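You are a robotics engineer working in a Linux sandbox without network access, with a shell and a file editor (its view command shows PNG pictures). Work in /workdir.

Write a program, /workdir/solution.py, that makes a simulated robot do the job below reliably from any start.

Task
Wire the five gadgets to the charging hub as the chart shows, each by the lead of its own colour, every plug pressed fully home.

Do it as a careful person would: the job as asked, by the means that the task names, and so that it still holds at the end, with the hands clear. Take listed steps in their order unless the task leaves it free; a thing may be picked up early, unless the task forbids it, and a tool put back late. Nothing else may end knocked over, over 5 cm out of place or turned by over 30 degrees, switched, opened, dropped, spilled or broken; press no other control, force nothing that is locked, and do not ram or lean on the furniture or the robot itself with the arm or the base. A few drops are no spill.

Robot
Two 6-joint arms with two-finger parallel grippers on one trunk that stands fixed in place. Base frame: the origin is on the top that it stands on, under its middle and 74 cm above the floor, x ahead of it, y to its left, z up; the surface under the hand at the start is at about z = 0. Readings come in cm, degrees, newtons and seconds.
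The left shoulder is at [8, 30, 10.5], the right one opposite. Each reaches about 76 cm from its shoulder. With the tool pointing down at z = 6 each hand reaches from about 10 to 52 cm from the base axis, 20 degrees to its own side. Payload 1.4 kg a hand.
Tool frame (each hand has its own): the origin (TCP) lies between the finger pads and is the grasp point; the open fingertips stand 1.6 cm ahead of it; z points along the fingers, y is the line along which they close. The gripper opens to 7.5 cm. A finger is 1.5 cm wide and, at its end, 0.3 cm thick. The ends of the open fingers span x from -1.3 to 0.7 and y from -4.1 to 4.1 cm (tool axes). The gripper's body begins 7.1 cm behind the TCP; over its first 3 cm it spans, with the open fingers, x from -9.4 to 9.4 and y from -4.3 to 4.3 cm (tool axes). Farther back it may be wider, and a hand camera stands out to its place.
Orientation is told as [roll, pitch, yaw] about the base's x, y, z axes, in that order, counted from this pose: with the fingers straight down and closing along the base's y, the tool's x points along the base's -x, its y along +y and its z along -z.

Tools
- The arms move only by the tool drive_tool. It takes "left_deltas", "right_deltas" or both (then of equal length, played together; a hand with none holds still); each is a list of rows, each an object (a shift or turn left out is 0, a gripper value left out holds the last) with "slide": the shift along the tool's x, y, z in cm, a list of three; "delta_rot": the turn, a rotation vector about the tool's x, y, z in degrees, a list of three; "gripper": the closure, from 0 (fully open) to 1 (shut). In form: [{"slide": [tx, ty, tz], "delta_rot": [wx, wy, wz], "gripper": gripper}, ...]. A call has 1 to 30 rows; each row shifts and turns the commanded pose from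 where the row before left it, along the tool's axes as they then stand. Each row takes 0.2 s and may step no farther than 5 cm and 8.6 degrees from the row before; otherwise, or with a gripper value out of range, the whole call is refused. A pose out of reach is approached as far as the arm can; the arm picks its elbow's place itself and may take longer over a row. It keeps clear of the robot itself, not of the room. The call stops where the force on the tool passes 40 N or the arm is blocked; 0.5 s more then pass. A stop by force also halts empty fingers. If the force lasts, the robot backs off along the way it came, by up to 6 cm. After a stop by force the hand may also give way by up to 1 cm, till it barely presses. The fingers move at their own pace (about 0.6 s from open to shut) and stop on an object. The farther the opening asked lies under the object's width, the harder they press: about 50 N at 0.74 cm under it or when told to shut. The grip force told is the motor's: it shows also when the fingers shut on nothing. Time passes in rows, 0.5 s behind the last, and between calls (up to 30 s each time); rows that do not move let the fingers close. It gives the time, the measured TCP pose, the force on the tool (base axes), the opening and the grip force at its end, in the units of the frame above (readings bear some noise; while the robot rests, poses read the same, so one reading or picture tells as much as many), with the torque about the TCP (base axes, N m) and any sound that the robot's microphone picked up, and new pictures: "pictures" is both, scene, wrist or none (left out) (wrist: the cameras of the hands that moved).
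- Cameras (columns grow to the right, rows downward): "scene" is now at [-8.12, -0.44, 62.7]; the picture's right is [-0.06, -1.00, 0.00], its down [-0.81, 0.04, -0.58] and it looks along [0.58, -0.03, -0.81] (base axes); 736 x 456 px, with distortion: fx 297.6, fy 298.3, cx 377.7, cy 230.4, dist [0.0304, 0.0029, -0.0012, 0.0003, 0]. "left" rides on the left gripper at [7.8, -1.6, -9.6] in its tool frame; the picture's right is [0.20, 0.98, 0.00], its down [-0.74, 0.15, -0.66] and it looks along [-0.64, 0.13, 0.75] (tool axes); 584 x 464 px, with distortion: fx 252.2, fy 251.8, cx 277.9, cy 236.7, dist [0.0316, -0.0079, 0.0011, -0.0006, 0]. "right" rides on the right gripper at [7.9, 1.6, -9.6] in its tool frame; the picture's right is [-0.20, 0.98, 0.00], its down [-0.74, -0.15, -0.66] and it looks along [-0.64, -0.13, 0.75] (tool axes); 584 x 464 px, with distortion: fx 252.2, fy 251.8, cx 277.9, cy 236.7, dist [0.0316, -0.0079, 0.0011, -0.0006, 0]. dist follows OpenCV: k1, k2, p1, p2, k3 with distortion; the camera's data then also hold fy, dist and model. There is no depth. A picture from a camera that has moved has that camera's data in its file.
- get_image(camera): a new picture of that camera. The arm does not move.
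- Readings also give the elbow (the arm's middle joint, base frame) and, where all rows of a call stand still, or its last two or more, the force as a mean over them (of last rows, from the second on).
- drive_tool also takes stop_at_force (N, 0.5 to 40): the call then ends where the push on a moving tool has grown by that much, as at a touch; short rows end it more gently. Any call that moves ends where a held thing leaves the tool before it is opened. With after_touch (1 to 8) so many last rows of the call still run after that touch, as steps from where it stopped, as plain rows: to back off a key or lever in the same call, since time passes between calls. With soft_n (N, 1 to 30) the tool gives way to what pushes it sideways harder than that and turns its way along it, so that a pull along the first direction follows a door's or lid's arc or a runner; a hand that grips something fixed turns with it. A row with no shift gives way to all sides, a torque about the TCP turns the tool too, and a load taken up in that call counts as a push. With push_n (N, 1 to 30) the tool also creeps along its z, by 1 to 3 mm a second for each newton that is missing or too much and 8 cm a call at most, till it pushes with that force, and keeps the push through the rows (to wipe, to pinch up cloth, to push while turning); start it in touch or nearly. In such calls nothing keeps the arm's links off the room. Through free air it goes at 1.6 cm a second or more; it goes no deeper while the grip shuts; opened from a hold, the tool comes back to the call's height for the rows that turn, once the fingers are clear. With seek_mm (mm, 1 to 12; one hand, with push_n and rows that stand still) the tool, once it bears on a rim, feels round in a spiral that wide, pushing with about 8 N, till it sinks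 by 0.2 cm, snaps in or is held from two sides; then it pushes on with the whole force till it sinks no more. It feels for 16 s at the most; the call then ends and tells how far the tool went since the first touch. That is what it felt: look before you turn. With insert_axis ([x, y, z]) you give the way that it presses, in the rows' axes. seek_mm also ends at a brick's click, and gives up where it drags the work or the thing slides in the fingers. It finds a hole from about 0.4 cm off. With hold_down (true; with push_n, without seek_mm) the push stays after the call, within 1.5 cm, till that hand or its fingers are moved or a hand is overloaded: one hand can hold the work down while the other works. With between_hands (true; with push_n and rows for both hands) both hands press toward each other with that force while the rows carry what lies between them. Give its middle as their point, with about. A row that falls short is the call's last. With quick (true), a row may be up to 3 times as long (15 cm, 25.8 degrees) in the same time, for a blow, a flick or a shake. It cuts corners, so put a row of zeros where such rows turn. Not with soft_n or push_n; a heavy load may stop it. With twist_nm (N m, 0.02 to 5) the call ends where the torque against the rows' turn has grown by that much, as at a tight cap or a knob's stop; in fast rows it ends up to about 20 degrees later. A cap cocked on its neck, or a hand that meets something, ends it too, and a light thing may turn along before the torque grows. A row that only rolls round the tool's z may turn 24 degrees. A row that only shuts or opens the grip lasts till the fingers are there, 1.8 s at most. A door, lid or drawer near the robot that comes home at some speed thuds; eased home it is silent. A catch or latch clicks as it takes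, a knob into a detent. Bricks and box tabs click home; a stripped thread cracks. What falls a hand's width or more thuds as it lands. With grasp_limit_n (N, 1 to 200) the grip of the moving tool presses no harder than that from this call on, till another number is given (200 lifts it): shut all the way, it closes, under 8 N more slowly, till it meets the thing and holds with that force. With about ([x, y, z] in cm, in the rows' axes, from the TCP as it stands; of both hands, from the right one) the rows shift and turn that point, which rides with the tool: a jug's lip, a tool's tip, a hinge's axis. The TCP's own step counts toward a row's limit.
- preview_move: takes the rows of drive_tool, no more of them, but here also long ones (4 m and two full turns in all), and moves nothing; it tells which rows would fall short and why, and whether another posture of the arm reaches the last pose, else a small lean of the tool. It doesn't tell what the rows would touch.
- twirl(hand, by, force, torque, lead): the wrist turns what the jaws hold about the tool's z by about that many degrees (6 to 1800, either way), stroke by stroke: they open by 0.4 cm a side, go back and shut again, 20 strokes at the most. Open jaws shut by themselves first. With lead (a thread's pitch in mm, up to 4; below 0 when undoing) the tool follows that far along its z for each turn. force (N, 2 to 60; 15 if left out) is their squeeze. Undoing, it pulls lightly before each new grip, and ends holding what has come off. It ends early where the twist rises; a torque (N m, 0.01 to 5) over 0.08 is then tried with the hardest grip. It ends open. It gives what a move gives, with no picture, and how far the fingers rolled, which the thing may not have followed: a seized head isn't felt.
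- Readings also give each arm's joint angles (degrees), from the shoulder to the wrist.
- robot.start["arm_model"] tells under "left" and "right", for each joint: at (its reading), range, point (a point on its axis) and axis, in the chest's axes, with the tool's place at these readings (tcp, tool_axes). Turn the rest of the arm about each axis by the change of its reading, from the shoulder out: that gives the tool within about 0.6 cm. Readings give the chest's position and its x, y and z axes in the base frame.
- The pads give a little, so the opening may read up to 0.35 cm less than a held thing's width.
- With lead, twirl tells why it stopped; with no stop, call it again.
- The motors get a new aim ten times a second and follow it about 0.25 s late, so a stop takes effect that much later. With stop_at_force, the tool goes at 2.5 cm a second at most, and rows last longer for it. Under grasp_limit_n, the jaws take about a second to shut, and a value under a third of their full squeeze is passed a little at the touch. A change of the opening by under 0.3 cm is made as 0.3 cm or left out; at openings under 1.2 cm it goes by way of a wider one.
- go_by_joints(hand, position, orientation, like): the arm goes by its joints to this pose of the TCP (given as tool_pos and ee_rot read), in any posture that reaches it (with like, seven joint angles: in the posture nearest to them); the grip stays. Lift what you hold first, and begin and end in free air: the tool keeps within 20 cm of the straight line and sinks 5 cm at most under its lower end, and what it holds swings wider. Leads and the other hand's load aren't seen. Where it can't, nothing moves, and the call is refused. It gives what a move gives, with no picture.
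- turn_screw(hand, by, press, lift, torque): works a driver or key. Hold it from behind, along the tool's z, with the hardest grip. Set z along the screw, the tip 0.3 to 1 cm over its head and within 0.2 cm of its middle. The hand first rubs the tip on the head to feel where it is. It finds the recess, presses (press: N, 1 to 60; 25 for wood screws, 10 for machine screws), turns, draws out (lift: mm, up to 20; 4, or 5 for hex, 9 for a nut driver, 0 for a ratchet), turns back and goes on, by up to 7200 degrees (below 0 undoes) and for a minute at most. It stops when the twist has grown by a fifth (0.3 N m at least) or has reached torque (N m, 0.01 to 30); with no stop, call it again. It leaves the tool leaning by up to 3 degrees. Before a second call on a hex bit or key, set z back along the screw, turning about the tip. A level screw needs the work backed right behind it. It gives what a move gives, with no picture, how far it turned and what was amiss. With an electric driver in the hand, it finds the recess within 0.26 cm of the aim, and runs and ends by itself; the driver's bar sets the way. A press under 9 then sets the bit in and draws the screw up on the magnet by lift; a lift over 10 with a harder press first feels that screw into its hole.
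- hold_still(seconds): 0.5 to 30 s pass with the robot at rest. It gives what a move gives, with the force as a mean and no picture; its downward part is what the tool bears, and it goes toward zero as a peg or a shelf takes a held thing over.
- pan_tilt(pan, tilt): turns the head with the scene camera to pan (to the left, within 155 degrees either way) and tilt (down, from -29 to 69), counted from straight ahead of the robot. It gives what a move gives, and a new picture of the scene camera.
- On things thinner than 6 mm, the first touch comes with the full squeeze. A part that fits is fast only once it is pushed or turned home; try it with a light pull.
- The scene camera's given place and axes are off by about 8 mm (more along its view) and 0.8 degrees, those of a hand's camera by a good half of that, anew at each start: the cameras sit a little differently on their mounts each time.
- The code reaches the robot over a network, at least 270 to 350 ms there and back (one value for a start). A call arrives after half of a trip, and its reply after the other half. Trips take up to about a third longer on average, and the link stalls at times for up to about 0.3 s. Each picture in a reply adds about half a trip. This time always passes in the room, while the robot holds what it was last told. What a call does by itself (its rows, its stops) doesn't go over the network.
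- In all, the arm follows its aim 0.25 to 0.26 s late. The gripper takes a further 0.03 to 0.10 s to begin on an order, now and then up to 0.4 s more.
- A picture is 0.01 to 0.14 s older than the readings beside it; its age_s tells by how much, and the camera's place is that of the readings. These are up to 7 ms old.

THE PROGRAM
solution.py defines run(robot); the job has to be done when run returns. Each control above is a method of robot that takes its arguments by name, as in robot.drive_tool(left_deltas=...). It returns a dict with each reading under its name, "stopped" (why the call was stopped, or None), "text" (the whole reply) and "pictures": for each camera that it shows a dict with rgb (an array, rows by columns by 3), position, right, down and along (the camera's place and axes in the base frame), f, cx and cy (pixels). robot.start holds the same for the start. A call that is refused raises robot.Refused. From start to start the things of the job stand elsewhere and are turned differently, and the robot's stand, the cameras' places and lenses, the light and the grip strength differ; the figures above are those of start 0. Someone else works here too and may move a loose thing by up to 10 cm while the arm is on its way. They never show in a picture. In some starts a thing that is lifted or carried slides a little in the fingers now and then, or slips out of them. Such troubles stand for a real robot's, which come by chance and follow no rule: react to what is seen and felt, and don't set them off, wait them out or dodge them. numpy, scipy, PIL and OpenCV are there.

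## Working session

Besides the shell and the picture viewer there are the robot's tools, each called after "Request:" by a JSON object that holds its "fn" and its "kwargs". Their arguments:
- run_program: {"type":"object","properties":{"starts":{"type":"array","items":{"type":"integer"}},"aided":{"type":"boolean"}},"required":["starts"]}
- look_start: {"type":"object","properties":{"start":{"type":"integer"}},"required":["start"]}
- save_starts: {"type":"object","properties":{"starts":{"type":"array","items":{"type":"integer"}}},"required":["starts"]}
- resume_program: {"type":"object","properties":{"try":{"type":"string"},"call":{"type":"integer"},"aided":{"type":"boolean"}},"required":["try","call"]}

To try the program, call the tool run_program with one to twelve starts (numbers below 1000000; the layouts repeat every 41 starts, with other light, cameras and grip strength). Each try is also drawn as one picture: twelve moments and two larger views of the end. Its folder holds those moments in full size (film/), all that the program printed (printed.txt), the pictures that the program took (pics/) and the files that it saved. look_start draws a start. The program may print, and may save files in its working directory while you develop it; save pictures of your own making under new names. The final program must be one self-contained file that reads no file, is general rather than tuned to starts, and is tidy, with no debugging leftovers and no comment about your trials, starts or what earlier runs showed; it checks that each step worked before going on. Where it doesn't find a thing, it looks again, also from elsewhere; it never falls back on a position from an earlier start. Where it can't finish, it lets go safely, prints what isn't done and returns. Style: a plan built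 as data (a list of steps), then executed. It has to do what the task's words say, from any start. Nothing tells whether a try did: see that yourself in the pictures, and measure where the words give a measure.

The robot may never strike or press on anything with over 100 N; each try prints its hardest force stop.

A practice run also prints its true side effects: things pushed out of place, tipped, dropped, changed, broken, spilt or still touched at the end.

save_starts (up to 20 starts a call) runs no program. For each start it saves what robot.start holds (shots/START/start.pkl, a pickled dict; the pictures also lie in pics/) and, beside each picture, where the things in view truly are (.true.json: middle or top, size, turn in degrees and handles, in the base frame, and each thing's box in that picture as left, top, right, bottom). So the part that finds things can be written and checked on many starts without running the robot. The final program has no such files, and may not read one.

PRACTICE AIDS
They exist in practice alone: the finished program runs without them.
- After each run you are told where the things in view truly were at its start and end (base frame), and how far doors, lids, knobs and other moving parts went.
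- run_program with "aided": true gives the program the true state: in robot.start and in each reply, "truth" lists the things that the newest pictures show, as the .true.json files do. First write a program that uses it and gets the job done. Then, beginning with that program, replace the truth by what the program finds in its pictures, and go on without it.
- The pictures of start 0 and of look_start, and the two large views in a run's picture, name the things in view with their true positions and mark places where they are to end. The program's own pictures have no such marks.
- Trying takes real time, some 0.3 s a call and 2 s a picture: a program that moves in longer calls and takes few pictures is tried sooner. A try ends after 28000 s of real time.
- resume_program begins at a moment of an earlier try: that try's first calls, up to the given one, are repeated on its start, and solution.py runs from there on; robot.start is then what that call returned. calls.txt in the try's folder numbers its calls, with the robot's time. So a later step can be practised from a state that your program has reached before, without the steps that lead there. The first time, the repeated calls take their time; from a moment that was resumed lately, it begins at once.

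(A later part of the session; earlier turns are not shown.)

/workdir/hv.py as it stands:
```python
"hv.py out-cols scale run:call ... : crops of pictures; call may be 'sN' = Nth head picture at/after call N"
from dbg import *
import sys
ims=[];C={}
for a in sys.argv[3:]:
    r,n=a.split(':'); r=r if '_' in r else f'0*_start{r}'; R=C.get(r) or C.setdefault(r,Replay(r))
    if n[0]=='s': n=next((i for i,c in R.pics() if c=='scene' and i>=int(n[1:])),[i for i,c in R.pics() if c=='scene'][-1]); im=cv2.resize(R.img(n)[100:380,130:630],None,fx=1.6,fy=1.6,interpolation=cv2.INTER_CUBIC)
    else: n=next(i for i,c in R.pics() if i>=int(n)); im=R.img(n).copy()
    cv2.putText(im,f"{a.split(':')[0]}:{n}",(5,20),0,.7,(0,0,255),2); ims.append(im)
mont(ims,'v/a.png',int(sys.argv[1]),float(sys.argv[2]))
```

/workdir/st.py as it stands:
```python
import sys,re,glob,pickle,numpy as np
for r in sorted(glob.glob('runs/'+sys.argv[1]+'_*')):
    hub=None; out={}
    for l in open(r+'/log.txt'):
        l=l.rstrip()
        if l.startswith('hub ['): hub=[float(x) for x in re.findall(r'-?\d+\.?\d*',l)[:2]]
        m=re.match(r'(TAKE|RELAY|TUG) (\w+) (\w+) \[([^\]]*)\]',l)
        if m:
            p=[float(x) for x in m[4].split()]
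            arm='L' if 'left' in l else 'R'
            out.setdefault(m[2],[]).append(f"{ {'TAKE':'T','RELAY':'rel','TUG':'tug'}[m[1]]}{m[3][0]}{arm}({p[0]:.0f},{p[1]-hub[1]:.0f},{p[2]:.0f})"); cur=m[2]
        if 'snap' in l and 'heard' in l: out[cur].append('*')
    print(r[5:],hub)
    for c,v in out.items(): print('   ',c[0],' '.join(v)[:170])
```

```bash
cd /workdir && python3 st.py 056; for s in 423 437 430 431; do echo == $s; ./ev.sh 056_start$s 2>&1 | cut -c1-170 | grep -v "STEP\|TAKE\|STATE" | head -30; done; cat ev.sh; cat lg.py
```

```text
056_start411 [47.25, 44.63]
    b TgL(27,17,63) * ThL(21,26,94) *
    g TgL(37,-39,15) * ThL(37,-31,30) *
    w TgL(36,-17,62) * ThL(33,-8,48) *
    y TgR(20,-24,106) TgL(38,-23,38) * ThL(35,-21,28) *
    r TgL(17,23,73) * ThL(11,27,121) *
056_start413 [47.38, 4.62]
    g tuggR(35,-17,63) TgR(33,-31,70) * ThR(30,-18,67) *
    b TgL(38,29,58) * ThL(34,30,51) *
    r TgL(33,37,70) * ThL(29,39,63) *
    w TgR(35,-28,70) * ThR(36,-8,46) *
    y TgR(37,-25,67) * ThR(33,-21,50) *
056_start417 [47.27, 4.53]
    g relgR(21,-12,62) TgR(35,-21,9) * ThR(15,-11,102) *
    w TgR(25,-8,68) * ThR(18,-5,113) *
    b TgL(35,26,-4) * ThL(33,35,53) *
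    y TgR(31,-25,89) * ThR(28,-24,74) *
    r TgL(35,31,82) * ThL(31,36,61) *
056_start423 [47.53, 44.78]
    g TgL(39,-34,30) * ThL(37,-31,22) *
    b TgL(36,24,-1) * ThL(38,25,23) *
    y TgL(38,-24,29) * ThL(38,-21,12) * ThL(38,-1,55) *
    w TgL(33,-3,31) TgL(39,-17,-4) * ThL(32,1,64) *
    r TgL(13,27,94) * ThL(8,27,136) *
056_start427 [47.52, -5.43]
    g TgR(35,-30,49) * ThR(31,-29,59) *
    r TgL(34,41,90) * ThL(30,40,88) *
    b TgL(33,25,28) * ThL(31,31,58) *
    w TgR(28,-0,77) * ThR(23,1,101) *
    y TgR(18,-12,95) * relhL(14,-13,93) ThR(27,-6,53) *
056_start430 [47.36, 4.57]
    b TgL(37,15,15) * ThL(37,23,17) *
    g TgR(35,-33,39) * ThR(31,-32,22) *
    w TgL(34,0,-28) * ThR(37,3,54) *
    r relgL(30,27,96) TgL(32,27,58) * ThL(24,35,75) *
    y TgR(19,-16,107) * relhL(15,-17,102) ThR(23,-14,73) *
056_start431 [47.37, -5.47]
    g TgR(34,-31,66) * ThR(30,-28,63) *
    w TgR(34,-21,79) * ThR(29,-11,75) *
    b TgR(37,29,77) TgR(36,5,99) * relhL(40,12,-45) ThL(36,8,-53) *
    r TgL(25,31,52) * ThL(22,35,61) *
    y TgR(20,-16,98) * relhL(16,-16,94) ThR(27,-7,52) *
056_start436 [47.3, 14.54]
    w TgR(35,-7,75) * ThR(31,-4,110) *
    b TgL(39,31,51) * ThL(32,38,88) *
    g TgR(35,-20,66) * ThR(30,-18,63) *
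    y TgR(37,-21,50) * relhR(34,-16,41) ThL(35,-19,13) *
    r TgL(33,21,58) * ThL(24,30,63) *
056_start437 [47.29, 4.57]
    w TgR(28,-6,28) * ThR(27,-0,82) *
    g TgR(25,-21,82) * ThR(23,-19,89) *
    r relgL(25,26,123) TgL(27,26,74) * relhL(22,35,155) tughL(22,35,155) relhL(28,25,135) tughL(29,31,76) ThL(31,24,50) *
    b TgL(34,29,29) * ThL(32,35,59) *
    y TgR(29,-22,70) * ThR(34,-23,81) *
056_start443 [47.33, 14.59]
    g TgR(36,-35,43) * ThR(32,-28,56) *
    b TgL(38,35,26) * ThL(33,36,64) *
    w TgR(29,-8,70) * ThR(24,-6,90) *
    y TgR(17,-8,71) * relhR(12,-7,87) relhR(29,-3,49) ThL(35,-3,32) *
    r TgL(33,19,53) * ThL(25,31,62) *
056_start447 [47.31, 24.64]
    r TgL(37,39,33) * ThL(33,45,40) *
    b TgL(37,29,54) * ThL(34,32,48) *
    g TgR(36,-34,-28) * ThL(38,-29,-29) *
    w TgL(36,-14,21) * ThL(38,-7,44) *
    y TgR(20,-17,72) * relhR(16,-15,76) ThL(29,-6,45) *
056_start448 [47.35, 44.62]
    g TgL(37,-17,56) TgL(37,-29,12) * ThL(36,-25,16) *
    w TgL(36,-19,49) * ThL(38,-17,-24) *
    b TgL(33,2,70) * ThL(19,22,108) *
    y TgL(32,-22,59) * ThL(31,-20,27) *
    r TgL(14,30,75) * tughL(10,29,495) ThL(20,26,139) *
== 423
59 CARRY white [38.22 38.29 32.42] [47.43 28.38 0. ] left [ 0. 0. -1.]
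84 CARRY green [ 41.32 3.8 -22.71] [46.28 4.99 0. ] left [ 0.91 0. -0.42]
120 LAY green gadget [ 32.12 1.83 175.57] left 0 {'gadget': ([37.83, 13.24, 37.44]), 'hub': ([3
184 LAY blue gadget [ 36.57 61. 220.65] left 42 {'gadget': ([ 28.72, 60.2 , 104.52]), 'hub': ([
201 LAY blue gadget [ 32.06 42.96 401.56] left 0 {'gadget': ([ 36.53, 67.48, 360. ]), 'hub': ([
261 LAY yellow gadget [ 20.25 -3.27 167.42] left 0 {'gadget': ([36.84, 23.59, 31.15]), 'hub': (
325 LAY white gadget [ 29.05 34.25 161.21] left 0 {'gadget': ([38.08, 26.95, 42.58]), 'hub': ([
343 LAY white gadget [ 24.48 15.39 153.44] left 0 {'gadget': ([30.18, 46.9 , 46.78]), 'hub': ([
369 TROUBLE the white plug has slipped
== 437
69 LAY white gadget [ 34.63 -8.12 139.89] right 0 {'gadget': ([29.26, -3.53, 11.7 ]), 'hub': ([
130 LAY green gadget [ 24.96 -35.6 182.81] right 0 {'gadget': ([ 35.79, -19.95, 53.31]), 'hub':
147 LAY green gadget [ 19.55 -43.49 154.86] right 0 {'gadget': ([ 25.99, -13.79, 90. ]), 'hub':
211 LAY red gadget [ 24.61 25.89 102.17] left 0 {'gadget': ([35.93, 41.49, 98.52]), 'hub': ([31
229 LAY red gadget [ 17.81 25.71 107.85] right 42 {'gadget': ([28.19, 32.54, 60. ]), 'hub': ([2
245 RELAY red gadget [ 24.53 30.93 123.36] [29.29 30.93 45. ] left [-1.4 0. 1.6] [ 0. 0. -1.]
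283 RELAY red hub [ 22.21 39.39 154.52] [26.29 39.39 60. ] left [-1.4 -0.25 1.69] [ 0. 0.16 -0.
285 TROUBLE the left arm cannot reach that far
290 TUG red hub [ 22.21 39.38 154.84] [ 26.83 37.03 496.84] [ 2.43 -13.79 0. ] left [ 0. 0. -1.
305 RELAY red hub [ 27.72 29.14 134.65] [29.29 35.14 75. ] left [-1.3 -0. 1.6] [ 0. 0. -1.]
320 TUG red hub [29.39 35.13 76.11] [ 28.06 30.1 427.11] [-1.04 -5.91 0. ] left [ 0. 0. -1.]
377 LAY blue gadget [ 27.37 11.14 486.76] left 0 {'gadget': ([ 34.89, 34.31, 390. ]), 'hub': ([
439 LAY yellow gadget [ 48.02 -43.81 404.47] right 42 {'gadget': ([ 30.91, 1.9 , 435. ]), 'hub'
459 LAY yellow gadget [ 22.56 -22.18 364.06] right 0 {'gadget': ([ 33.41, -18.1 , 435. ]), 'hub
== 430
63 CARRY blue [44.33 20.34 28.31] [46.26 20.57 0. ] left [ 0.91 0. -0.42]
88 CARRY green [ 45.68 -37.46 -18.14] [ 46.11 -35.93 0. ] right [ 0.91 0. -0.42]
114 CARRY white [ 43.03 -10.26 4.06] [ 44.26 -11.83 0. ] left [ 0. -0.67 -0.74]
143 LAY blue gadget [ 30.26 6.9 177.15] left 0 {'gadget': ([ 35.7 , 28.53, -16.12]), 'hub': ([ 
162 LAY blue gadget [19.37 36.42 70.16] left 20 {'gadget': ([36.01, 38.02, -9.37]), 'hub': ([ 3
170 TROUBLE the left arm stopped: stopped in row 3 (left hand): the held thing left the tool; t
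177 LAY blue gadget [19.64 37.28 58.51] left 0 {'gadget': ([36.76, 15.44, 6.48]), 'hub': ([35.9
243 LAY green gadget [ 34.23 -38.93 179.78] right 20 {'gadget': ([ 35.45, -34.84, 48.88]), 'hub
262 LAY green gadget [ 15.04 -53.2 158.33] right 0 {'gadget': ([ 32.96, -26.79, 43.87]), 'hub':
326 LAY white gadget [ 29.62 -17.68 175.09] right 0 {'gadget': ([35.43, 4.14, 48.41]), 'hub': (
342 LAY white gadget [ 21.26 -6.68 114.5 ] left 0 {'gadget': ([ 35.26, 3.82, -30. ]), 'hub': ([
410 LAY red gadget [ 25.79 14.33 165.29] left 0 {'gadget': ([33.48, 25.1 , 62.54]), 'hub': ([29
428 LAY red gadget [ 13.52 8.24 121.2 ] left 0 {'gadget': ([30.77, 34.87, 60. ]), 'hub': ([26.9
447 RELAY red gadget [29.83 31.5 95.67] [32.36 31.5 45. ] left [-1.99 0. 1.74] [ 0.34 0. -0.94]
533 RELAY yellow hub [ 15.27 -12.58 101.78] [23.36 -9.58 60. ] left [-0.05 -0. 1.66] [-0.67 0. 
== 431
66 CARRY blue [46.13 9.22 13.64] [46.27 10.53 0. ] left [ 0.91 0. -0.42]
91 LAY green gadget [ 31.83 -38.76 135.37] right 0 {'gadget': ([ 35.82, -37.31, 61.48]), 'hub':
156 LAY white gadget [ 30.66 -17.62 159.22] right 0 {'gadget': ([ 33.46, -25.26, 74.25]), 'hub'
264 TROUBLE the blue plug does not go into the battery pack
272 CARRY blue [41.4 10.18 4.06] [46.27 10.53 0. ] left [ 0.91 0. -0.42]
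299 LAY blue gadget [ 24.65 7.18 508.58] right 0 {'gadget': ([ 36.07, 0.44, 450. ]), 'hub': ([ 
315 CARRY blue [45.55 9.97 5.25] [46.27 10.53 0. ] left [ 0.91 0. -0.42]
373 RELAY blue hub [ 39.9 6.43 -44.85] [ 35.37 3.43 -30. ] left [-2.65 -0.26 1.75] [ 0.67 0.12 
481 RELAY yellow hub [ 15.77 -21.62 93.92] [ 26.37 -12.62 45. ] left [-0.05 -0.26 1.75] [-0.67 
#!/bin/bash
# ev.sh run: the events of a run
python3 lg.py $1 | grep -E "^[0-9]+ (TROUBLE|LAY|TUG|RELAY|STRETCH|DRAW|AGAIN|TAKE|CARRY)|width 0\.[89]" | cut -c1-${2:-95}
import sys,re,glob
"lg.py run [from to]: without numbers only the events; with numbers every line of these calls"
r=sorted(glob.glob('/workdir/runs/'+sys.argv[1]))[-1]; n=0; t=''
ev=len(sys.argv)<3 or sys.argv[-1]=='e'
lo,hi=(int(sys.argv[2]),int(sys.argv[3])) if len(sys.argv)>3 else (0,1e9)
for l in open(r+'/log.txt'):
    l=re.sub(r"(, )?'[^']*stops so far[^']*'",'',l).replace('## []','')
    m=re.match(r'#(\d+) t=(\S+)',l)
    if m: n=int(m[1]); t=m[2] if m[2]!='None' else t
    if not lo<=n<=hi: continue
    if not ev:
        if not (m and len(l.split())==2): print(n,re.sub(r'array|np.float64| +(?= )','',l.rstrip())[:200])
    elif not (m and '##' not in l) and not re.match(r'[lr] \d|  |SNAP |down|slots',l): print(n,re.sub(r'array|np.float64| +(?= )','',l.rstrip())[:170])
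```

```bash
cd /workdir && grep -n -i "stop" runs/056_start423/calls.txt | head; ls runs/056_start423 | head; for s in 411 423 448 437 417 430 431 436 443 447 413 427; do echo == $s; cat runs/056_start$s/printed.txt; done
```

```text
calls.pkl
calls.txt
calls00052.pkl
calls00239.pkl
calls00404.pkl
film
film.png
log.txt
pics
printed.txt
== 411
All five gadgets are wired to the hub.
== 423
All five gadgets are wired to the hub.
== 448
All five gadgets are wired to the hub.
== 437
All five gadgets are wired to the hub.
== 417
All five gadgets are wired to the hub.
== 430
All five gadgets are wired to the hub.
== 431
All five gadgets are wired to the hub.
== 436
All five gadgets are wired to the hub.
== 443
All five gadgets are wired to the hub.
== 447
All five gadgets are wired to the hub.
== 413
All five gadgets are wired to the hub.
== 427
All five gadgets are wired to the hub.
```

```bash
cd /workdir && grep -n -i "stop" runs/056_start423/log.txt | grep -v "stops so far: 0" | cut -c1-400 | head -5; cat devhead.py | head -60
```

```text
1054:#367 t=945.5  ## ['stopped in row 1 (left hand): the force on the tool passed its limit at 40 N (the readings are from after the stop); the commanded pose is now the measured one']
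1056:  raise the left arm stopped: stopped in row 1 (left hand): the force on the tool passed its limit at 40 N (the readings are from after the stop); the commanded pose is now the measured one
import pickle as _pickle, time as _time
_log = None
LIMIT = 900
def note(*a):
    global _log
    if _log is None: _log = open('log.txt', 'w')
    np.set_printoptions(precision=2, suppress=True, linewidth=200)
    print(*a, file=_log, flush=True)
_init = Trouble.__init__
def _told(s, *a): note('  raise', *a); _init(s, *a)
Trouble.__init__ = _told
_print = print
def print(*a, **k):
    if not str(a[0]).startswith('Could not'): _print(*a, **k)
class Recorder:
    def __init__(s, robot):
        s._r = robot; s.start = robot.start; s.Refused = robot.Refused; s.n = 0; s.f = open('calls.pkl', 'wb'); _pickle.dump(('start', {}, s.start), s.f)
    def __getattr__(s, name):
        def f(**k):
            if s.n > LIMIT: raise RuntimeError('call limit')
            r = getattr(s._r, name)(**k); s.n += 1
            if s.f.tell() > 30e6: s.f.close(); s.f = open(f'calls{s.n:05d}.pkl', 'wb')
            _pickle.dump((name, k, r), s.f); s.f.flush()
            t = [l for l in r['text'].split('\n') if not l.startswith(('left_', 'right_', 'chest', 'head', 't:', 'left joints', 'right joints', 'taken')) and 'stops so far' not in l]
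            note(f'#{s.n} t={r.get("t")}', name if name != 'drive_tool' else '', *list(r.get('pictures') or {}), *(['##', t] if t else []))
            return r
        return f
_PLAIN = ('hub', 'wall', 'ports', 'gadgets', 'measured', 'plugged', 'snaps', 'pops', 'misses', 'on_top', 'on_edge', 'pushes', 'stuck')
def snap(st):
    if not isinstance(st.robot, Recorder): return
    d = {k: getattr(st, k) for k in _PLAIN if hasattr(st, k)}; d['head'] = st.head.errors
    d['arms'] = [dict(errors=a.model.errors, mount=a.model.mount, told=a.told, lead=a.lead, parked=a.parked) for a in st.arms]
    _pickle.dump(d, open(f'state{st.robot.n}.pkl', 'wb')); note('SNAP', st.robot.n)
def restore(st, path):
    d = _pickle.load(open(path, 'rb'))
    for k in _PLAIN:
        if k in d: setattr(st, k, d[k])
    st.head.errors = d['head']; st.plugged = list(st.plugged)
    for a, e in zip(st.arms, d['arms']):
        a.model.errors, a.model.mount, a.told, a.lead, a.parked = e['errors'], e['mount'], e['told'], e['lead'], e['parked']
    if isinstance(st.robot, Recorder): st.robot.n = int(re.findall(r'state(\d+)', path)[0])
    return st
def resumed(robot, path):
    st = Station.__new__(Station); s0 = robot.start
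    first = _pickle.load(open('/workdir/runs/011_start54/calls.pkl', 'rb'))[2]
    class R: start = dict(s0, pictures=first['pictures'])
    Station.__init__(st, R); st.robot = robot; st.reply = s0
    return restore(st, path)
```

```bash
cd /workdir && python3 lg.py 056_start423 255 420 e | cut -c1-150 | head -90
```

```text
255 eased [0.91 0.02 0.16] [-2.9 0.2 2. ]
257 STEP plug the yellow lead into the emergency lantern
261 STATE yellow [27.63 21.13 78.62] False 0.1 False True [24.57 23.11 81.52]
261 LAY yellow gadget [ 20.25 -3.27 167.42] left 0 {'gadget': ([36.84, 23.59, 31.15]), 'hub': ([36.22, 27.18, 34.05])} 2.786869210384924
263 cord [0.07 0.29 0. ] -0.3 0.2 0.99 0.45
268 width 0.32 0.4
269 cord held 0.32 6.3
279 STATE yellow [37.83 20.5 29.47] True 0.12 False True [37.43 23.84 12.06]
279 TAKE yellow gadget [37.83 20.5 29.47] left
281 close look [37.83 20.5 29.47] [([-0.01, -0.18, -5.2], 1.0, 1.43), ([-0.58, 3.11, -18.73], 1.0, 2.27)]
285 width 1.1 1.2
286 face [-0.08 0.21 -0.1 ] 0.6 [-5.55 0. 5.4 ]
287 held [0. 0.15] 0.7 1.0
288 face [ 0.5 -0.17 -0.07] 0.54 [-1.73 0.02 -0.06]
291 face [-0.21 0.16 0.04] 0.45 [-0.47 0.08 0.25]
291 touch [-0.25 -0.08 0.14] [-0.7 -0.8 -0.7]
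292 spiral [0. 0.] [0. 0.] [ 0.21 -0.02 0.15] [-1.7 -1.7 0.9]
293 press 11 [ 0.55 -0.02 0.26] [-11.7 0.3 0.5] False
294 #294 t=769.5 ## ['heard: snap']
294 press 17 [1.18 0. 0.39] [-16.7 1.7 0.9] True
295 eased [ 0.88 -0.01 0.15] [-1.1 0.3 -0.3]
297 STEP plug the yellow lead into port 2
301 TAKE yellow hub [38.03 24.17 11.95] left
303 close look [38.03 24.17 11.95] [([-0.22, 0.04, 2.48], 1.0, 1.9)]
309 width 1.7 1.8
310 face [-0.2 0.06 0.08] 0.67 [-5.63 -0.01 5.33]
311 held [0.03 0.07] 0.78 1.0
312 face [ 0.12 -0.08 -0. ] 0.73 [-1.58 0.04 -0.27]
315 face [ 0.06 -0.28 0.06] 0.72 [0.19 0.04 0.87]
315 touch [0.13 0.31 0.81] [-5.7 -0.4 0.1]
316 spiral [0. 0.] [0. 0.] [0.22 0.06 0.19] [-1. -0.1 -0.6]
317 press 11 [ 0.58 -0.03 0.34] [-10.8 -1.1 -0.7] False
318 #318 t=826.3 ## ['heard: snap']
318 press 17 [ 1.19 -0.13 0.39] [-16. -0.5 -0.7] True
319 eased [0.91 0.01 0.16] [-1.1 0.1 -0.9]
321 STEP plug the white lead into the wifi router
325 STATE white [ 25.27 51.46 112.61] True 0.15 True True [ 21.22 49.62 115.43]
325 LAY white gadget [ 29.05 34.25 161.21] left 0 {'gadget': ([38.08, 26.95, 42.58]), 'hub': ([34.97, 30.14, 45.4 ])} 7.543929247626657
327 cord [0.1 0.28 0. ] -0.3 0.0 1.0 0.53
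332 width 0.32 0.4
333 cord held 0.32 5.7
343 STATE white [35.37 29.04 58.04] True 0.11 False True [32.46 31.79 63.54]
343 LAY white gadget [ 24.48 15.39 153.44] left 0 {'gadget': ([30.18, 46.9 , 46.78]), 'hub': ([27.87, 50.17, 52.27])} 10.931162920203082
345 cord [0. 0. 0.] -0.0 0.2 1.0 1.0
348 width 0.32 0.4
349 cord held 0.32 5.1
359 TAKE white gadget [33.21 42.24 31.15] left
361 close look [33.21 42.24 31.15] [([-0.01, 0.11, -1.75], 1.0, 1.54), ([-2.04, 3.21, -16.07], 1.0, 2.36)]
367 #367 t=945.5 ## ['stopped in row 1 (left hand): the force on the tool passed its limit at 40 N (the readings are from after the stop); the command
367 width 1.32 1.4
368 face [-0.01 -0.69 -0.02] 0.77 [-6.34 7.62 4.86]
369 #369 t=952.4 left ## ['heard: pop']
369 TROUBLE the white plug has slipped
372 STEP plug the white lead into the wifi router
376 STATE white [38.58 27.64 -3.82] True 0.1 False True [31.5 46.15 61.23]
376 TAKE white gadget [38.58 27.64 -3.82] left
378 close look [38.58 27.64 -3.82] [([-0.1, -0.13, -2.03], 1.0, 1.54)]
384 width 1.3 1.4
385 face [ 0.18 0.16 -0.03] 0.67 [-5.74 0.01 5.59]
386 held [ 0.06 -0.1 ] 0.49 0.69
387 face [ 0.34 -0.08 -0.05] 0.46 [-1.58 0.07 -0.14]
390 face [-0.06 0.05 0.05] 0.43 [-0.37 0.04 0.43]
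390 touch [-0.37 0.04 0.43] [-0.9 0.5 -1.4]
391 spiral [0. 0.] [0. 0.] [ 0.09 -0.11 -0.13] [-1.7 -0.4 -0.6]
392 spiral [0. 0.] [-0.09 -0.1 ] [ 0.14 -0.07 -0.01] [-0.2 0. -2.5]
393 press 11 [ 0.43 -0. 0.03] [-10.9 0.7 -1.7] False
394 #394 t=1013.4 ## ['heard: snap']
394 press 17 [ 0.95 -0.04 0.21] [-16.4 0.2 0.7] True
395 eased [ 0.63 0.06 -0.07] [-2.4 0.5 -2.2]
397 STEP plug the white lead into port 5
401 TAKE white hub [31.8 46.07 63.73] left
403 close look [31.8 46.07 63.73] [([0.03, 0.13, 0.05], 1.0, 1.95)]
406 width 1.7 1.8
407 face [-0.06 -0.05 -0.02] 0.67 [-5.85 0.13 5.27]
408 held [0.01 0.08] 0.62 0.72
409 face [-0.13 -0.05 -0. ] 0.76 [-1.64 -0. -0.09]
412 face [ 0.14 -0.25 0.06] 0.75 [-0.01 0.05 0.76]
412 touch [-0.15 0.3 0.7 ] [-3.4 0. 0. ]
413 spiral [0. 0.] [0. 0.] [0.17 0.02 0.14] [-0.3 1.2 -0.9]
414 press 11 [ 0.69 -0.05 0.33] [-7.7 0.1 -3.3] False
415 #415 t=1069.1 ## ['heard: snap']
415 press 17 [ 1.23 -0.11 0.44] [-16.9 -0.4 -2.6] True
416 eased [0.89 0.08 0.12] [-1.7 -0.7 -1.2]
418 STEP plug the yellow lead into port 2
```

```bash
cd /workdir && python3 lg.py 056_start423 358 372 | cut -c1-220; python3 hv.py 3 0.7 056_start423:s359 056_start423:361 056_start423:368 056_start423:369 056_start423:s376 056_start423:s343
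```

```text
358 l 10 [25.98 30.48 61.76] [ 1.2 -0.3 -0.4 -0.7 1. -0.5] [ 0.4 1.5 -3.4] 2.02
358 SNAP 358
359 #359 t=929.6 pan_tilt scene
359  gadget red [48.67 74.18 0.26] 0.6 [ 0.17 -0.53 0.41]
359  gadget blue [47.42 62.22 0.6 ] 0.7 [0.24 0.11 1.3 ]
359  gadget white [48.43 28.54 -0.15] 0.73 [-1. -0.01 2.43]
359  gadget yellow [47.63 17.92 0.04] 0.62 [-0.11 -0.07 -1.52]
359  gadget green [47.32 5.03 -0.63] 0.67 [ 0.06 -0.04 0.68]
359  plugs red [([8.9, 71.0, 100.7], 1.0, 1.85), ([13.4, 71.5, 95.0], 1.0, 1.29)]
359  plugs white [([31.2, 45.3, 12.4], 1.0, 2.25), ([33.2, 42.2, 31.1], 1.0, 1.63), ([24.7, 43.2, 28.6], 0.06, 0.96)]
359 TAKE white gadget [33.21 42.24 31.15] left
360 l 10 [32.43 30.42 31.27] [ 0.1 0.9 -0.3 0.7 0.3 -0.2] [-0.3 -0.1 -1.9] 2.02
361 #361 t=937.7 left
361 l 7 [31.05 40.87 8.27] [ 0.1 -0.7 1.1 -0.7 -0.5 -0.6] [ 2.2 -0.6 1.3] 2.92
361 close look [33.21 42.24 31.15] [([-0.01, 0.11, -1.75], 1.0, 1.54), ([-2.04, 3.21, -16.07], 1.0, 2.36)]
362 l 3 [30.69 41.04 3.11] [-0. 0.4 0.9 -0.9 0.1 0.1] [-0.5 -0.8 2.2] 2.92
363 l 1 [30.94 41.02 3.36] [-0. -0.4 -0.6 -0.6 0. -0.2] [ 0.1 0.5 -2.8] 2.92
364 l 1 [30.93 41. 3.32] [ 0.2 0.4 -0.4 -0. 0.2 0.3] [-1.6 -0.7 -1. ] 2.92
365 l 5 [30.64 40.95 1.55] [ 0.1 1.4 1.2 -2.1 0.2 0.2] [-6.7 -3.2 11.7] 2.92
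366 l 1 [30.6 40.99 1.52] [-0. 2. 1.6 -3.2 -0.1 -0.1] [-9.7 -4.2 15.6] 2.9
366 down [-0.26 -0.03 -0.14] [-9.7 -4.2 15.6]
367 #367 t=945.5 ## ['stopped in row 1 (left hand): the force on the tool passed its limit at 40 N (the readings are from after the stop); the commanded pose is now the measured one']
367 l 1 [31.02 41.07 1.56] [-0. 1.4 1.6 -1.8 -0.5 -0.5] [-0.5 -0.3 0. ] 1.32
367  raise the left arm stopped: stopped in row 1 (left hand): the force on the tool passed its limit at 40 N (the readings are from after the stop); the commanded pose is now the measured one
367 width 1.32 1.4
368 #368 t=948.5 left
368 l 11 [35.62 35.26 8.84] [-4.7 -1.4 -1.4 1.8 14.2 -3.3] [ 4.4 20.3 -9.6] 1.66
368 face [-0.01 -0.69 -0.02] 0.77 [-6.34 7.62 4.86]
369 #369 t=952.4 left ## ['heard: pop']
369 l 13 [36.45 27.97 5.49] [-0.8 0.4 -0.7 0. 0.5 -0. ] [-2.6 0.7 -2.3] 1.58
369  raise the white plug has slipped
369 TROUBLE the white plug has slipped
370 l 5 [36.21 27.94 1.82] [-0.3 1. 0.9 -1.5 0.3 0.1] [-0.1 0.4 1.6] 1.58
371 l 1 [36.21 27.82 1.67] [-0.3 0.9 0.6 -1. -0.1 0.1] [0.3 0.2 1.4] 3.18
372 l 5 [36.31 27.75 8.55] [-0.3 -0.9 -0.5 -0.1 0.1 0. ] [-0.9 0.1 -1.3] 3.18
372 STEP plug the white lead into the wifi router
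```

View /workdir/v/a.png

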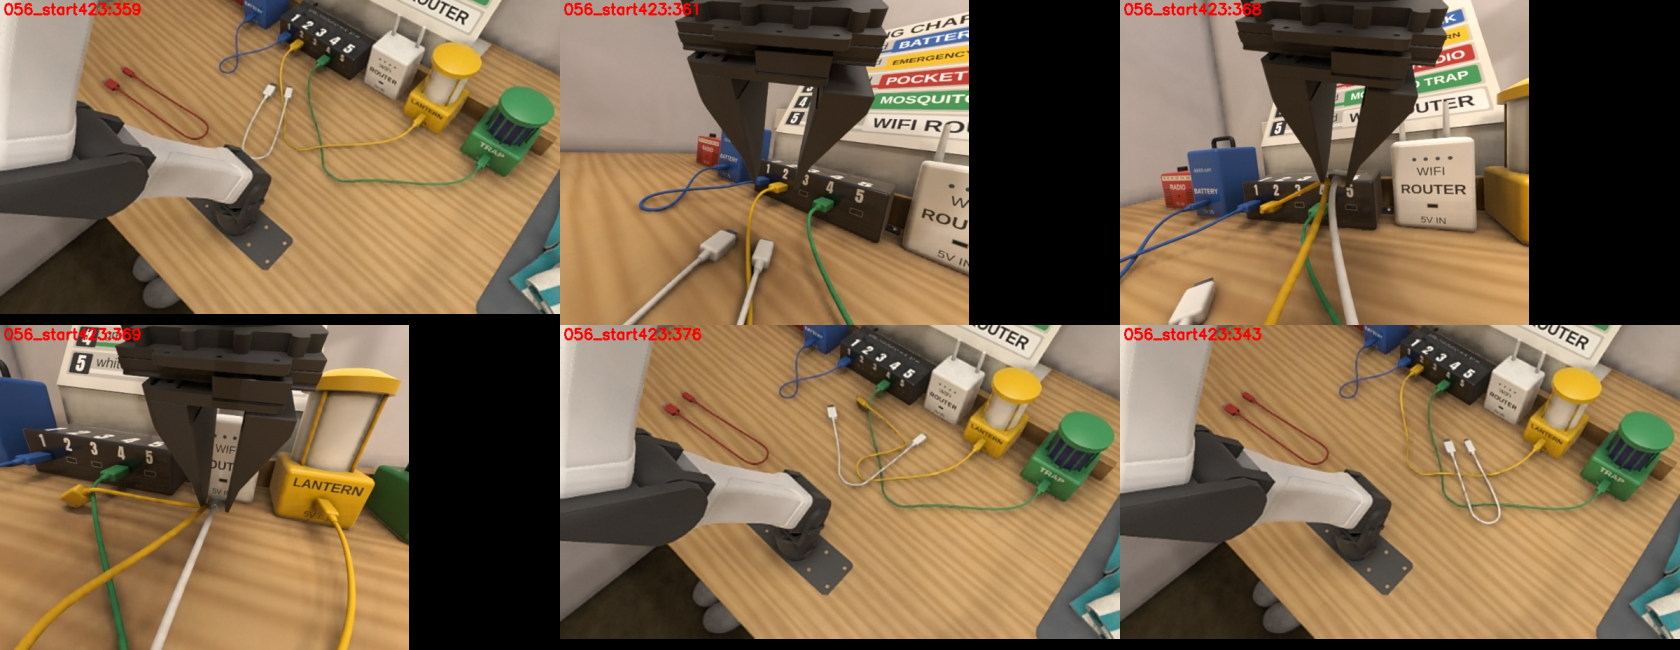

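```bash
cd /workdir && cat t_over.py; cat t_len.py; cat devlib.py | head -80; cat parts/p2_view.py
```

```text
from t_len import *
import time,subprocess
for r in ('041_start289','032_start208','032_start211','030_start194','032_start235','030_start200','030_start222','032_start240','041_start292','041_start300','032_start237','041_start291','041_start294','041_start302','041_start313','030_start184','032_start217'):
    ev=subprocess.run(['python3','lg.py',r],capture_output=True,text=True).stdout.split('\n')
    R=Replay(r)
    for l in ev:
        if ' CARRY ' in l and ('green' in l or 'yellow' in l or 'blue' in l and r[:3]=='041'):
            n=int(l.split()[0]); st=scene(R,n); c=l.split()[2]
            st.gadgets[c]=np.array(re.findall(r'\[(.*?)\]',l)[0].split(),float)
            t=time.time(); p=next_carry(st,{c:slots(st)[c]})
            print(r,l[:110],'=>',p and (p[1].round(1),p[2].hand,p[3][1][:,2].round(2)),round(time.time()-t,1))
from dbg import *
import sys,prog
prog.note=lambda *a:None
def scene(R,n):
    "station with the head view of the survey at or after call n"
    k=next(i for i,c in R.pics() if c=='scene' and i>=n); st,_,view,_=R.look(k)
    robot=[drum(5,0,12),*(s for a in st.arms for s in a.solids(a.q,a.opening))]
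    sh=colour_shares(view,st.hub-[15,0,0],25); st.scene=view,covered(view,robot,1)&colourless_patches(sh),sh
    st.loose={c:free_plugs(st,c,st.scene) for c in GADGETS}
    return st
if __name__=='__main__':
  for r in sorted(glob.glob('runs/022_*')):
    R=Replay(r[5:]); st=scene(R,R.snaps[1]+1); s=r[9:]
    for c in GADGETS:
        L=st.loose[c]; s+=f' | {c[0]}'
        for e,p in L.items():
            t=lead_from(st,c,e); o=L.get(other_end(e))
            if o is not None:
                d=np.hypot(*(t[:,:2]-(o-3.2*along(o[2]))[:2]).T); k=d[8:].argmin()+8 if len(d)>8 else 0
                s+=f' {k}/{len(t)}({d[k]:.1f})'
            else: s+=f' -/{len(t)}'
    print(s)
import numpy as np, time, pickle
from kin import *
def rpy(r): return Rot.from_euler('xyz',r,degrees=True).as_matrix()@DOWN
def pose(r,h): return np.array(r[h+'_tool_pos']), rpy(r[h+'_ee_rot'])
def to_rows(poses):
    return [dict(slide=(R0.T@(p1-p0)).tolist(),delta_rot=Rot.from_matrix(R0.T@R1).as_rotvec(degrees=True).tolist()) for (p0,R0),(p1,R1) in zip(poses,poses[1:])]
def line(p0,R0,p1,R1,step=3,ang=7):
    rv=Rot.from_matrix(R0.T@R1).as_rotvec()
    n=int(max(1,np.ceil(np.linalg.norm(p1-p0)/step),np.ceil(np.degrees(np.linalg.norm(rv))/ang)))
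    return [(p0+(p1-p0)*i/n,R0@Rot.from_rotvec(rv*i/n).as_matrix()) for i in range(n+1)]
def jline(h,q0,q1):
    for n in range(1,60):
        P=[fk(h,q0+(q1-q0)*i/n) for i in range(n+1)]
        if all(np.linalg.norm(r['slide'])<4 and np.linalg.norm(r['delta_rot'])<8 for r in to_rows(P)): return P
class Dev:
    def __init__(s,robot):
        s.robot=robot; s.r=robot.start; s.log=[dict(kind='start',r=s.r)]
        s.cmd={h:pose(s.r,h) for h in('left','right')}; s.f=open('log.txt','w')
    def say(s,*a): print(*a,file=s.f,flush=True)
    def call(s,name,**k):
        s.r=getattr(s.robot,name)(**k)
        t=[l for l in s.r['text'].split('\n') if not l.startswith(('left_','right_','chest','head','t:','left joints','right joints'))]
        if t: s.say('   ##',t)
        if s.r['stopped'] or 'out of reach' in s.r['text']:
            for h in s.cmd:
                if h+'_deltas' in k: s.cmd[h]=pose(s.r,h)
        s.log.append(dict(kind=name,args=k,r=s.r,cmd={h:(p.copy(),R.copy()) for h,(p,R) in s.cmd.items()})); return s.r
    def play(s,h,P,g=None,extra=0,**k):
        rw=to_rows(P)+[{}]*extra
        if g is not None: rw[0]=dict(rw[0],gripper=g)
        s.cmd[h]=P[-1]
        while len(rw)>30:
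            s.call('drive_tool',**{h+'_deltas':rw[:30]}); rw=rw[30:]
        r=s.call('drive_tool',**{h+'_deltas':rw},**k)
        s.say(len(s.log)-1,h[0],np.round(P[-1][0],2),'err',np.round(pose(r,h)[0]-P[-1][0],2),r[h+'_ee_rot'],'F',r[h+'_wrist_force'],'w',r[h+'_width'],r[h+'_gripper_force'],r['t'])
        return r
    def go(s,h,p,R,step=3,**k):
        P=line(*s.cmd[h],np.array(p,float),R,step=step)
        if not all(ok(ik(h,*x)) for x in P[1:]): s.say('UNREACHABLE',p,[ik(h,*x) for x in P[1:] if not ok(ik(h,*x))][0]); return None
        return s.play(h,P,**k)
    def goq(s,h,q,**k): return s.play(h,jline(h,ik(h,*s.cmd[h]),np.array(q,float)),**k)
    def goj(s,h,p,R,**k):
        q=ik(h,np.array(p,float),R)
        if not ok(q): s.say('UNREACHABLE',p,q); return None
        return s.goq(h,q,**k)
    def save(s): pickle.dump(s.log,open('log.pkl','wb'))
class Cal:
    def __init__(s,d): s.d=d; s.c=pickle.load(open('/workdir/cal0.pkl','rb'))
    def B(s,h): a=s.c[h][0]; return Rot.from_rotvec([a[15],a[16],0],degrees=True).as_matrix(),np.array([6,30*SIDE[h],0]),a
    def true(s,h,p,R):
        B,o,a=s.B(h); p,R=fk(h,ik(h,p,R)+a[:6]); return B@(p-o)+o+a[12:15],B@R
    def read(s,h,p,R):
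        B,o,a=s.B(h); return fk(h,ik(h,B.T@(np.array(p)-a[12:15]-o)+o,B.T@R)-a[:6])
    def now(s,h): return s.true(h,*pose(s.d.r,h))
    def settle(s,h,p,R,n=3,**k):
        "drive the measured pose to the true pose p,R"
        qt=ik(h,*s.read(h,p,R))
        for i in range(n):
            e=qt-ik(h,*pose(s.d.r,h)); qc=ik(h,*s.d.cmd[h])
            s.d.play(h,[s.d.cmd[h],fk(h,qc+e)],**(k if i==n-1 else {}))
            s.d.say('     true err',np.round(s.now(h)[0]-p,2),'q err',np.round(qt-ik(h,*pose(s.d.r,h)),2),'lead',np.round(ik(h,*s.d.cmd[h])-ik(h,*pose(s.d.r,h)),2))
def resume(d,run,call):
    L=pickle.load(open(f'/workdir/runs/{run}/log.pkl','rb')); d.cmd=L[call]['cmd']
def tru(d,name):
    for t in d.r.get('truth',[]):
        if t['name']==name: return t['centre'],t['yaw'],t['tilt']
class Creep:
    def __init__(s,d,c,h):
        s.d,s.c,s.h=d,c,h; s.lead={1:np.array([.55,.55,.5,.3,.55,.65]),-1:np.array([-.5,-.5,-.6,-1.0,-.65,-.6])}
    def to(s,p,R,n=2,learn=True,quiet=False,**k):
        d,h=s.d,s.h; qt=ik(h,*s.c.read(h,p,R)); q=ik(h,*pose(d.r,h)); qc=ik(h,*d.cmd[h]); e=qt-q
        lead=np.where(e>0,s.lead[1],s.lead[-1]); lead=np.where(abs(e)<.05,(s.lead[1]+s.lead[-1])/2,lead)
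        P=[d.cmd[h]]+[fk(h,q+e*i/n+lead) for i in range(1,n+1)]
        d.play(h,P,**k); q2=ik(h,*pose(d.r,h)); l=ik(h,*d.cmd[h])-q2
        if learn:
            for j in range(6):
                if abs(e[j])>=.05: sg=1 if e[j]>0 else -1; s.lead[sg][j]+=.7*(l[j]-s.lead[sg][j])
        d.say('     true err',np.round(s.c.now(h)[0]-p,2),'e',np.round(e,1),'left',np.round(qt-q2,2))
KP=np.array([80,80,80,10,10,10.])/57.3
def lead_for(h,q,F,pt):

# ---------------------------------------------------------------- cameras and calibration

class View:
    """A picture with the place it was taken from."""

    def __init__(self, picture, pose=None):
        self.picture = picture
        self.rgb = np.ascontiguousarray(picture["rgb"])
        self.lens = np.array([[picture["f"], 0, picture["cx"]],
                              [0, picture.get("fy", picture["f"]), picture["cy"]], [0, 0, 1.0]])
        self.dist = np.array(picture.get("dist", [0] * 5), float)
        if pose is None:
            u, _, v = np.linalg.svd(np.array([picture["right"], picture["down"], picture["along"]], float).T)
            pose = np.array(picture["position"], float), u @ v
        self.position, self.axes = pose

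    def project(self, points):
        local = (points - self.position) @ self.axes
        depth = np.maximum(local[..., 2], 1e-3)
        x, y = np.clip(local[..., 0] / depth, -3, 3), np.clip(local[..., 1] / depth, -3, 3)
        k1, k2, p1, p2, k3 = self.dist
        r = np.minimum(x * x + y * y, 3.0)
        gain = 1 + r * (k1 + r * (k2 + r * k3))
        u = x * gain + 2 * p1 * x * y + p2 * (r + 2 * x * x)
        v = y * gain + 2 * p2 * x * y + p1 * (r + 2 * y * y)
        pixels = np.stack([self.lens[0, 0] * u + self.lens[0, 2], self.lens[1, 1] * v + self.lens[1, 2]], -1)
        return np.where(local[..., 2:] > 1.0, pixels, -1000.0)

    def local_rays(self, pixels):
        flat = cv2.undistortPoints(np.array(pixels, float).reshape(-1, 1, 2), self.lens, self.dist)[:, 0]
        rays = np.c_[flat, np.ones(len(flat))]
        return rays / np.linalg.norm(rays, axis=1, keepdims=True)

    def on_level(self, pixels, height):
        """Where the rays through these pixels cross a level plane."""
        rays = self.local_rays(pixels) @ self.axes.T
        return self.position + rays * ((height - self.position[2]) / np.minimum(rays[:, 2:], -1e-3))

    def sample(self, points, image=None, outside=0):
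        """The picture (or a map laid over it) at a grid of points."""
        pixels = self.project(points).astype(np.float32)
        return cv2.remap(self.rgb if image is None else image, pixels, None, cv2.INTER_LINEAR,
                         borderMode=cv2.BORDER_CONSTANT, borderValue=(outside,) * 4)

    def shows(self, points, border=0):
        pixels = self.project(points)
        return ((pixels >= border) & (pixels < np.array(self.rgb.shape[1::-1]) - border)).all(-1)


def plane_grid(origin, across, down, across_steps, down_steps):
    return origin + across_steps[None, :, None] * across + down_steps[:, None, None] * down


def matched_rays(views):
    """Features seen in two views: the two view numbers and the two rays in camera axes."""
    sift = cv2.SIFT_create(nfeatures=1500, contrastThreshold=0.012, enable_precise_upscale=True)
    features = []
    for view in views:
        grey = cv2.normalize(cv2.cvtColor(view.rgb, cv2.COLOR_RGB2GRAY), None, 0, 255, cv2.NORM_MINMAX)
        points, marks = sift.detectAndCompute(grey, None)
        marks = np.sqrt(marks / marks.sum(1, keepdims=True))
        features.append((view.local_rays([p.pt for p in points]), marks))
    found = []
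    for a, b in itertools.combinations(range(len(views)), 2):
        likeness = features[a][1] @ features[b][1].T
        rows = np.arange(len(likeness))
        best = likeness.argmax(1)
        first = likeness[rows, best]
        mutual = likeness.argmax(0)[best] == rows
        likeness[rows, best] = 0
        keep = mutual & (1 - first < 0.6 * (1 - likeness.max(1)))
        ray_a, ray_b = features[a][0][keep], features[b][0][best[keep]]
        miss = epipolar_miss(ray_a @ views[a].axes.T, ray_b @ views[b].axes.T, views[b].position - views[a].position)
        keep = (abs(miss) < 9) & (np.linalg.norm(ray_a - ray_b, axis=1) > 0.02)  # the hand's own fingers stand still
        if keep.sum() < 12:
            continue
        ray_a, ray_b = ray_a[keep], ray_b[keep]
        _, agree = cv2.findEssentialMat(ray_a[:, :2] / ray_a[:, 2:], ray_b[:, :2] / ray_b[:, 2:], np.eye(3),
                                        cv2.RANSAC, 0.99, 0.005)
        if agree is not None and agree.sum() >= 10:
            keep = agree[:, 0] > 0
            found.append(np.c_[np.full((keep.sum(), 2), (a, b)), ray_a[keep], ray_b[keep]])
    if not found:
        raise Trouble("the cameras have nothing in common to calibrate by")
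    found = np.vstack(found)
    return found[:, 0].astype(int), found[:, 1].astype(int), found[:, 2:5], found[:, 5:]


def epipolar_miss(ray_a, ray_b, baseline):
    """The angle by which two rays miss each other."""
    baseline = baseline / np.maximum(np.linalg.norm(baseline, axis=-1, keepdims=True), 1e-6)
    normal_a, normal_b = np.cross(baseline, ray_a), np.cross(baseline, ray_b)
    return np.degrees((normal_a * ray_b).sum(1) / np.sqrt((normal_a ** 2 + normal_b ** 2).sum(1) + 1e-6))


def crossing_points(place_a, ray_a, place_b, ray_b):
    cosine = (ray_a * ray_b).sum(1)
    baseline = place_b - place_a
    reach = ((baseline * ray_a).sum(1) - cosine * (baseline * ray_b).sum(1)) / (1 - cosine ** 2 + 1e-9)
    return place_a + ray_a * reach[:, None]


def find_table(points):
    """Picks out the points of the lowest widely filled plane near z = 0."""
    near = (abs(points[:, 2]) < 2.4) & (points[:, 0] > 5) & (points[:, 0] < 70)
    _, patch, crowd = np.unique(np.round(points[near, :2] / 2), axis=0, return_inverse=True, return_counts=True)
    best, best_score = near, -np.inf
    for slope in itertools.product(np.arange(-0.04, 0.041, 0.005), repeat=2):
        height = points[near, 2] - points[near, :2] @ slope
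        counts, edges = np.histogram(height, np.arange(-8, 8, 0.1), weights=crowd[patch.ravel()] ** -0.5)
        score = np.convolve(counts, [1, 2, 3, 3, 2, 1, 0, -1, -2, -2, -2], "full")[2:2 + len(counts)]
        if score.max() > best_score:
            best_score = score.max()
            best = near & (abs(points[:, 2] - points[:, :2] @ slope - edges[score.argmax()]) < 0.5)
    return best


def calibrate(shots):
    """Fits the errors of the models so that all pictures agree and the table lies at z = 0.

    Each shot is (model, what the model needs to place the camera, picture).
    """
    models = list(dict.fromkeys(model for model, _, _ in shots))
    starts = np.cumsum([0] + [len(model.SPREAD) for model in models])
    play = [[0.02] * 6 if isinstance(model, HeadModel) else [0.2] * 3 + [0.07] * 3 for model, _, _ in shots]
    spread = np.concatenate([model.SPREAD for model in models] + play)
    a, b, local_a, local_b = matched_rays([View(picture, model.camera(at)) for model, at, picture in shots])

    def model_poses(values):
        for model, start in zip(models, starts):
            model.errors = values[start:start + len(model.SPREAD)].copy()
        poses = [model.camera(at) for model, at, _ in shots]
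        return np.array([pose[0] for pose in poses]), np.array([pose[1] for pose in poses])

    def pose_slopes(values):
        places, axes = model_poses(values)
        slopes = np.c_[np.zeros((6 * len(shots), starts[-1])), np.eye(6 * len(shots))]
        for k in range(starts[-1]):
            new_places, new_axes = model_poses(values + 1e-3 * np.eye(len(values))[k])
            slopes[:, k] = np.c_[turn_vector(new_axes @ axes.transpose(0, 2, 1)), new_places - places].ravel() / 1e-3
        return slopes

    def sight_lines(values):
        places, axes = model_poses(values)
        loose = values[starts[-1]:].reshape(-1, 6)
        places, axes = places + loose[:, 3:], Rotation.from_rotvec(loose[:, :3], degrees=True).as_matrix() @ axes
        return [places[a], np.einsum("nij,nj->ni", axes[a], local_a), places[b], np.einsum("nij,nj->ni", axes[b], local_b)]

    def misses(lines):
        return np.stack([epipolar_miss(lines[1], lines[3], lines[2] - lines[0]), crossing_points(*lines)[:, 2]])

    values = np.zeros(len(spread))
    on_table = np.zeros(len(a), bool)
    columns = np.c_[6 * a[:, None] + np.arange(6), 6 * b[:, None] + np.arange(6)]
    for step, width in enumerate([3, 2, 1, 0.6, 0.3, 0.2, 0.15, 0.15, 0.15, 0.12, 0.12, 0.12, 0.12]):
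        lines = sight_lines(values)
        miss = misses(lines)
        points = crossing_points(*lines)
        blur = np.radians(0.12) * np.linalg.norm(points - lines[0], axis=1) / np.linalg.norm(
            np.cross(lines[1], lines[3]), axis=1) + 0.05
        if step == 7:
            sharp = (abs(miss[0]) < 0.3) & (blur < 0.4)
            on_table[sharp] = find_table(points[sharp])
        slopes = []
        for end, k in itertools.product((0, 2), range(6)):
            moved = list(lines)
            if k < 3:
                moved[end + 1] = lines[end + 1] @ turn(1e-3 * np.eye(3)[k]).T
            else:
                moved[end] = lines[end] + 1e-3 * np.eye(3)[k - 3]
            slopes.append((misses(moved) - miss) / 1e-3)
        slopes = np.stack(slopes, -1)
        weight = np.stack([0.3 / (width ** 2 + miss[0] ** 2),
                           0.3 * on_table / (blur ** 2 + (miss[1] ** 2 if step > 7 else 0))])
        normal, pull = np.zeros((6 * len(shots),) * 2), np.zeros(6 * len(shots))
        np.add.at(normal, (columns[:, :, None], columns[:, None, :]), np.einsum("kn,kni,knj->nij", weight, slopes, slopes))
        np.add.at(pull, columns, np.einsum("kn,kni->ni", weight * miss, slopes))
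        chain = pose_slopes(values)
        values = values - np.linalg.solve(chain.T @ normal @ chain + np.diag(spread ** -2.0),
                                          chain.T @ pull + values / spread ** 2)
    good = abs(misses(sight_lines(values))[0]) < 0.25
    calibrate.debug = values[starts[-1]:].reshape(-1, 6), np.bincount(np.r_[a[good], b[good]], minlength=len(shots)), points, on_table, good  #DEV
    return np.bincount(np.r_[a[good], b[good]], minlength=len(shots))
```

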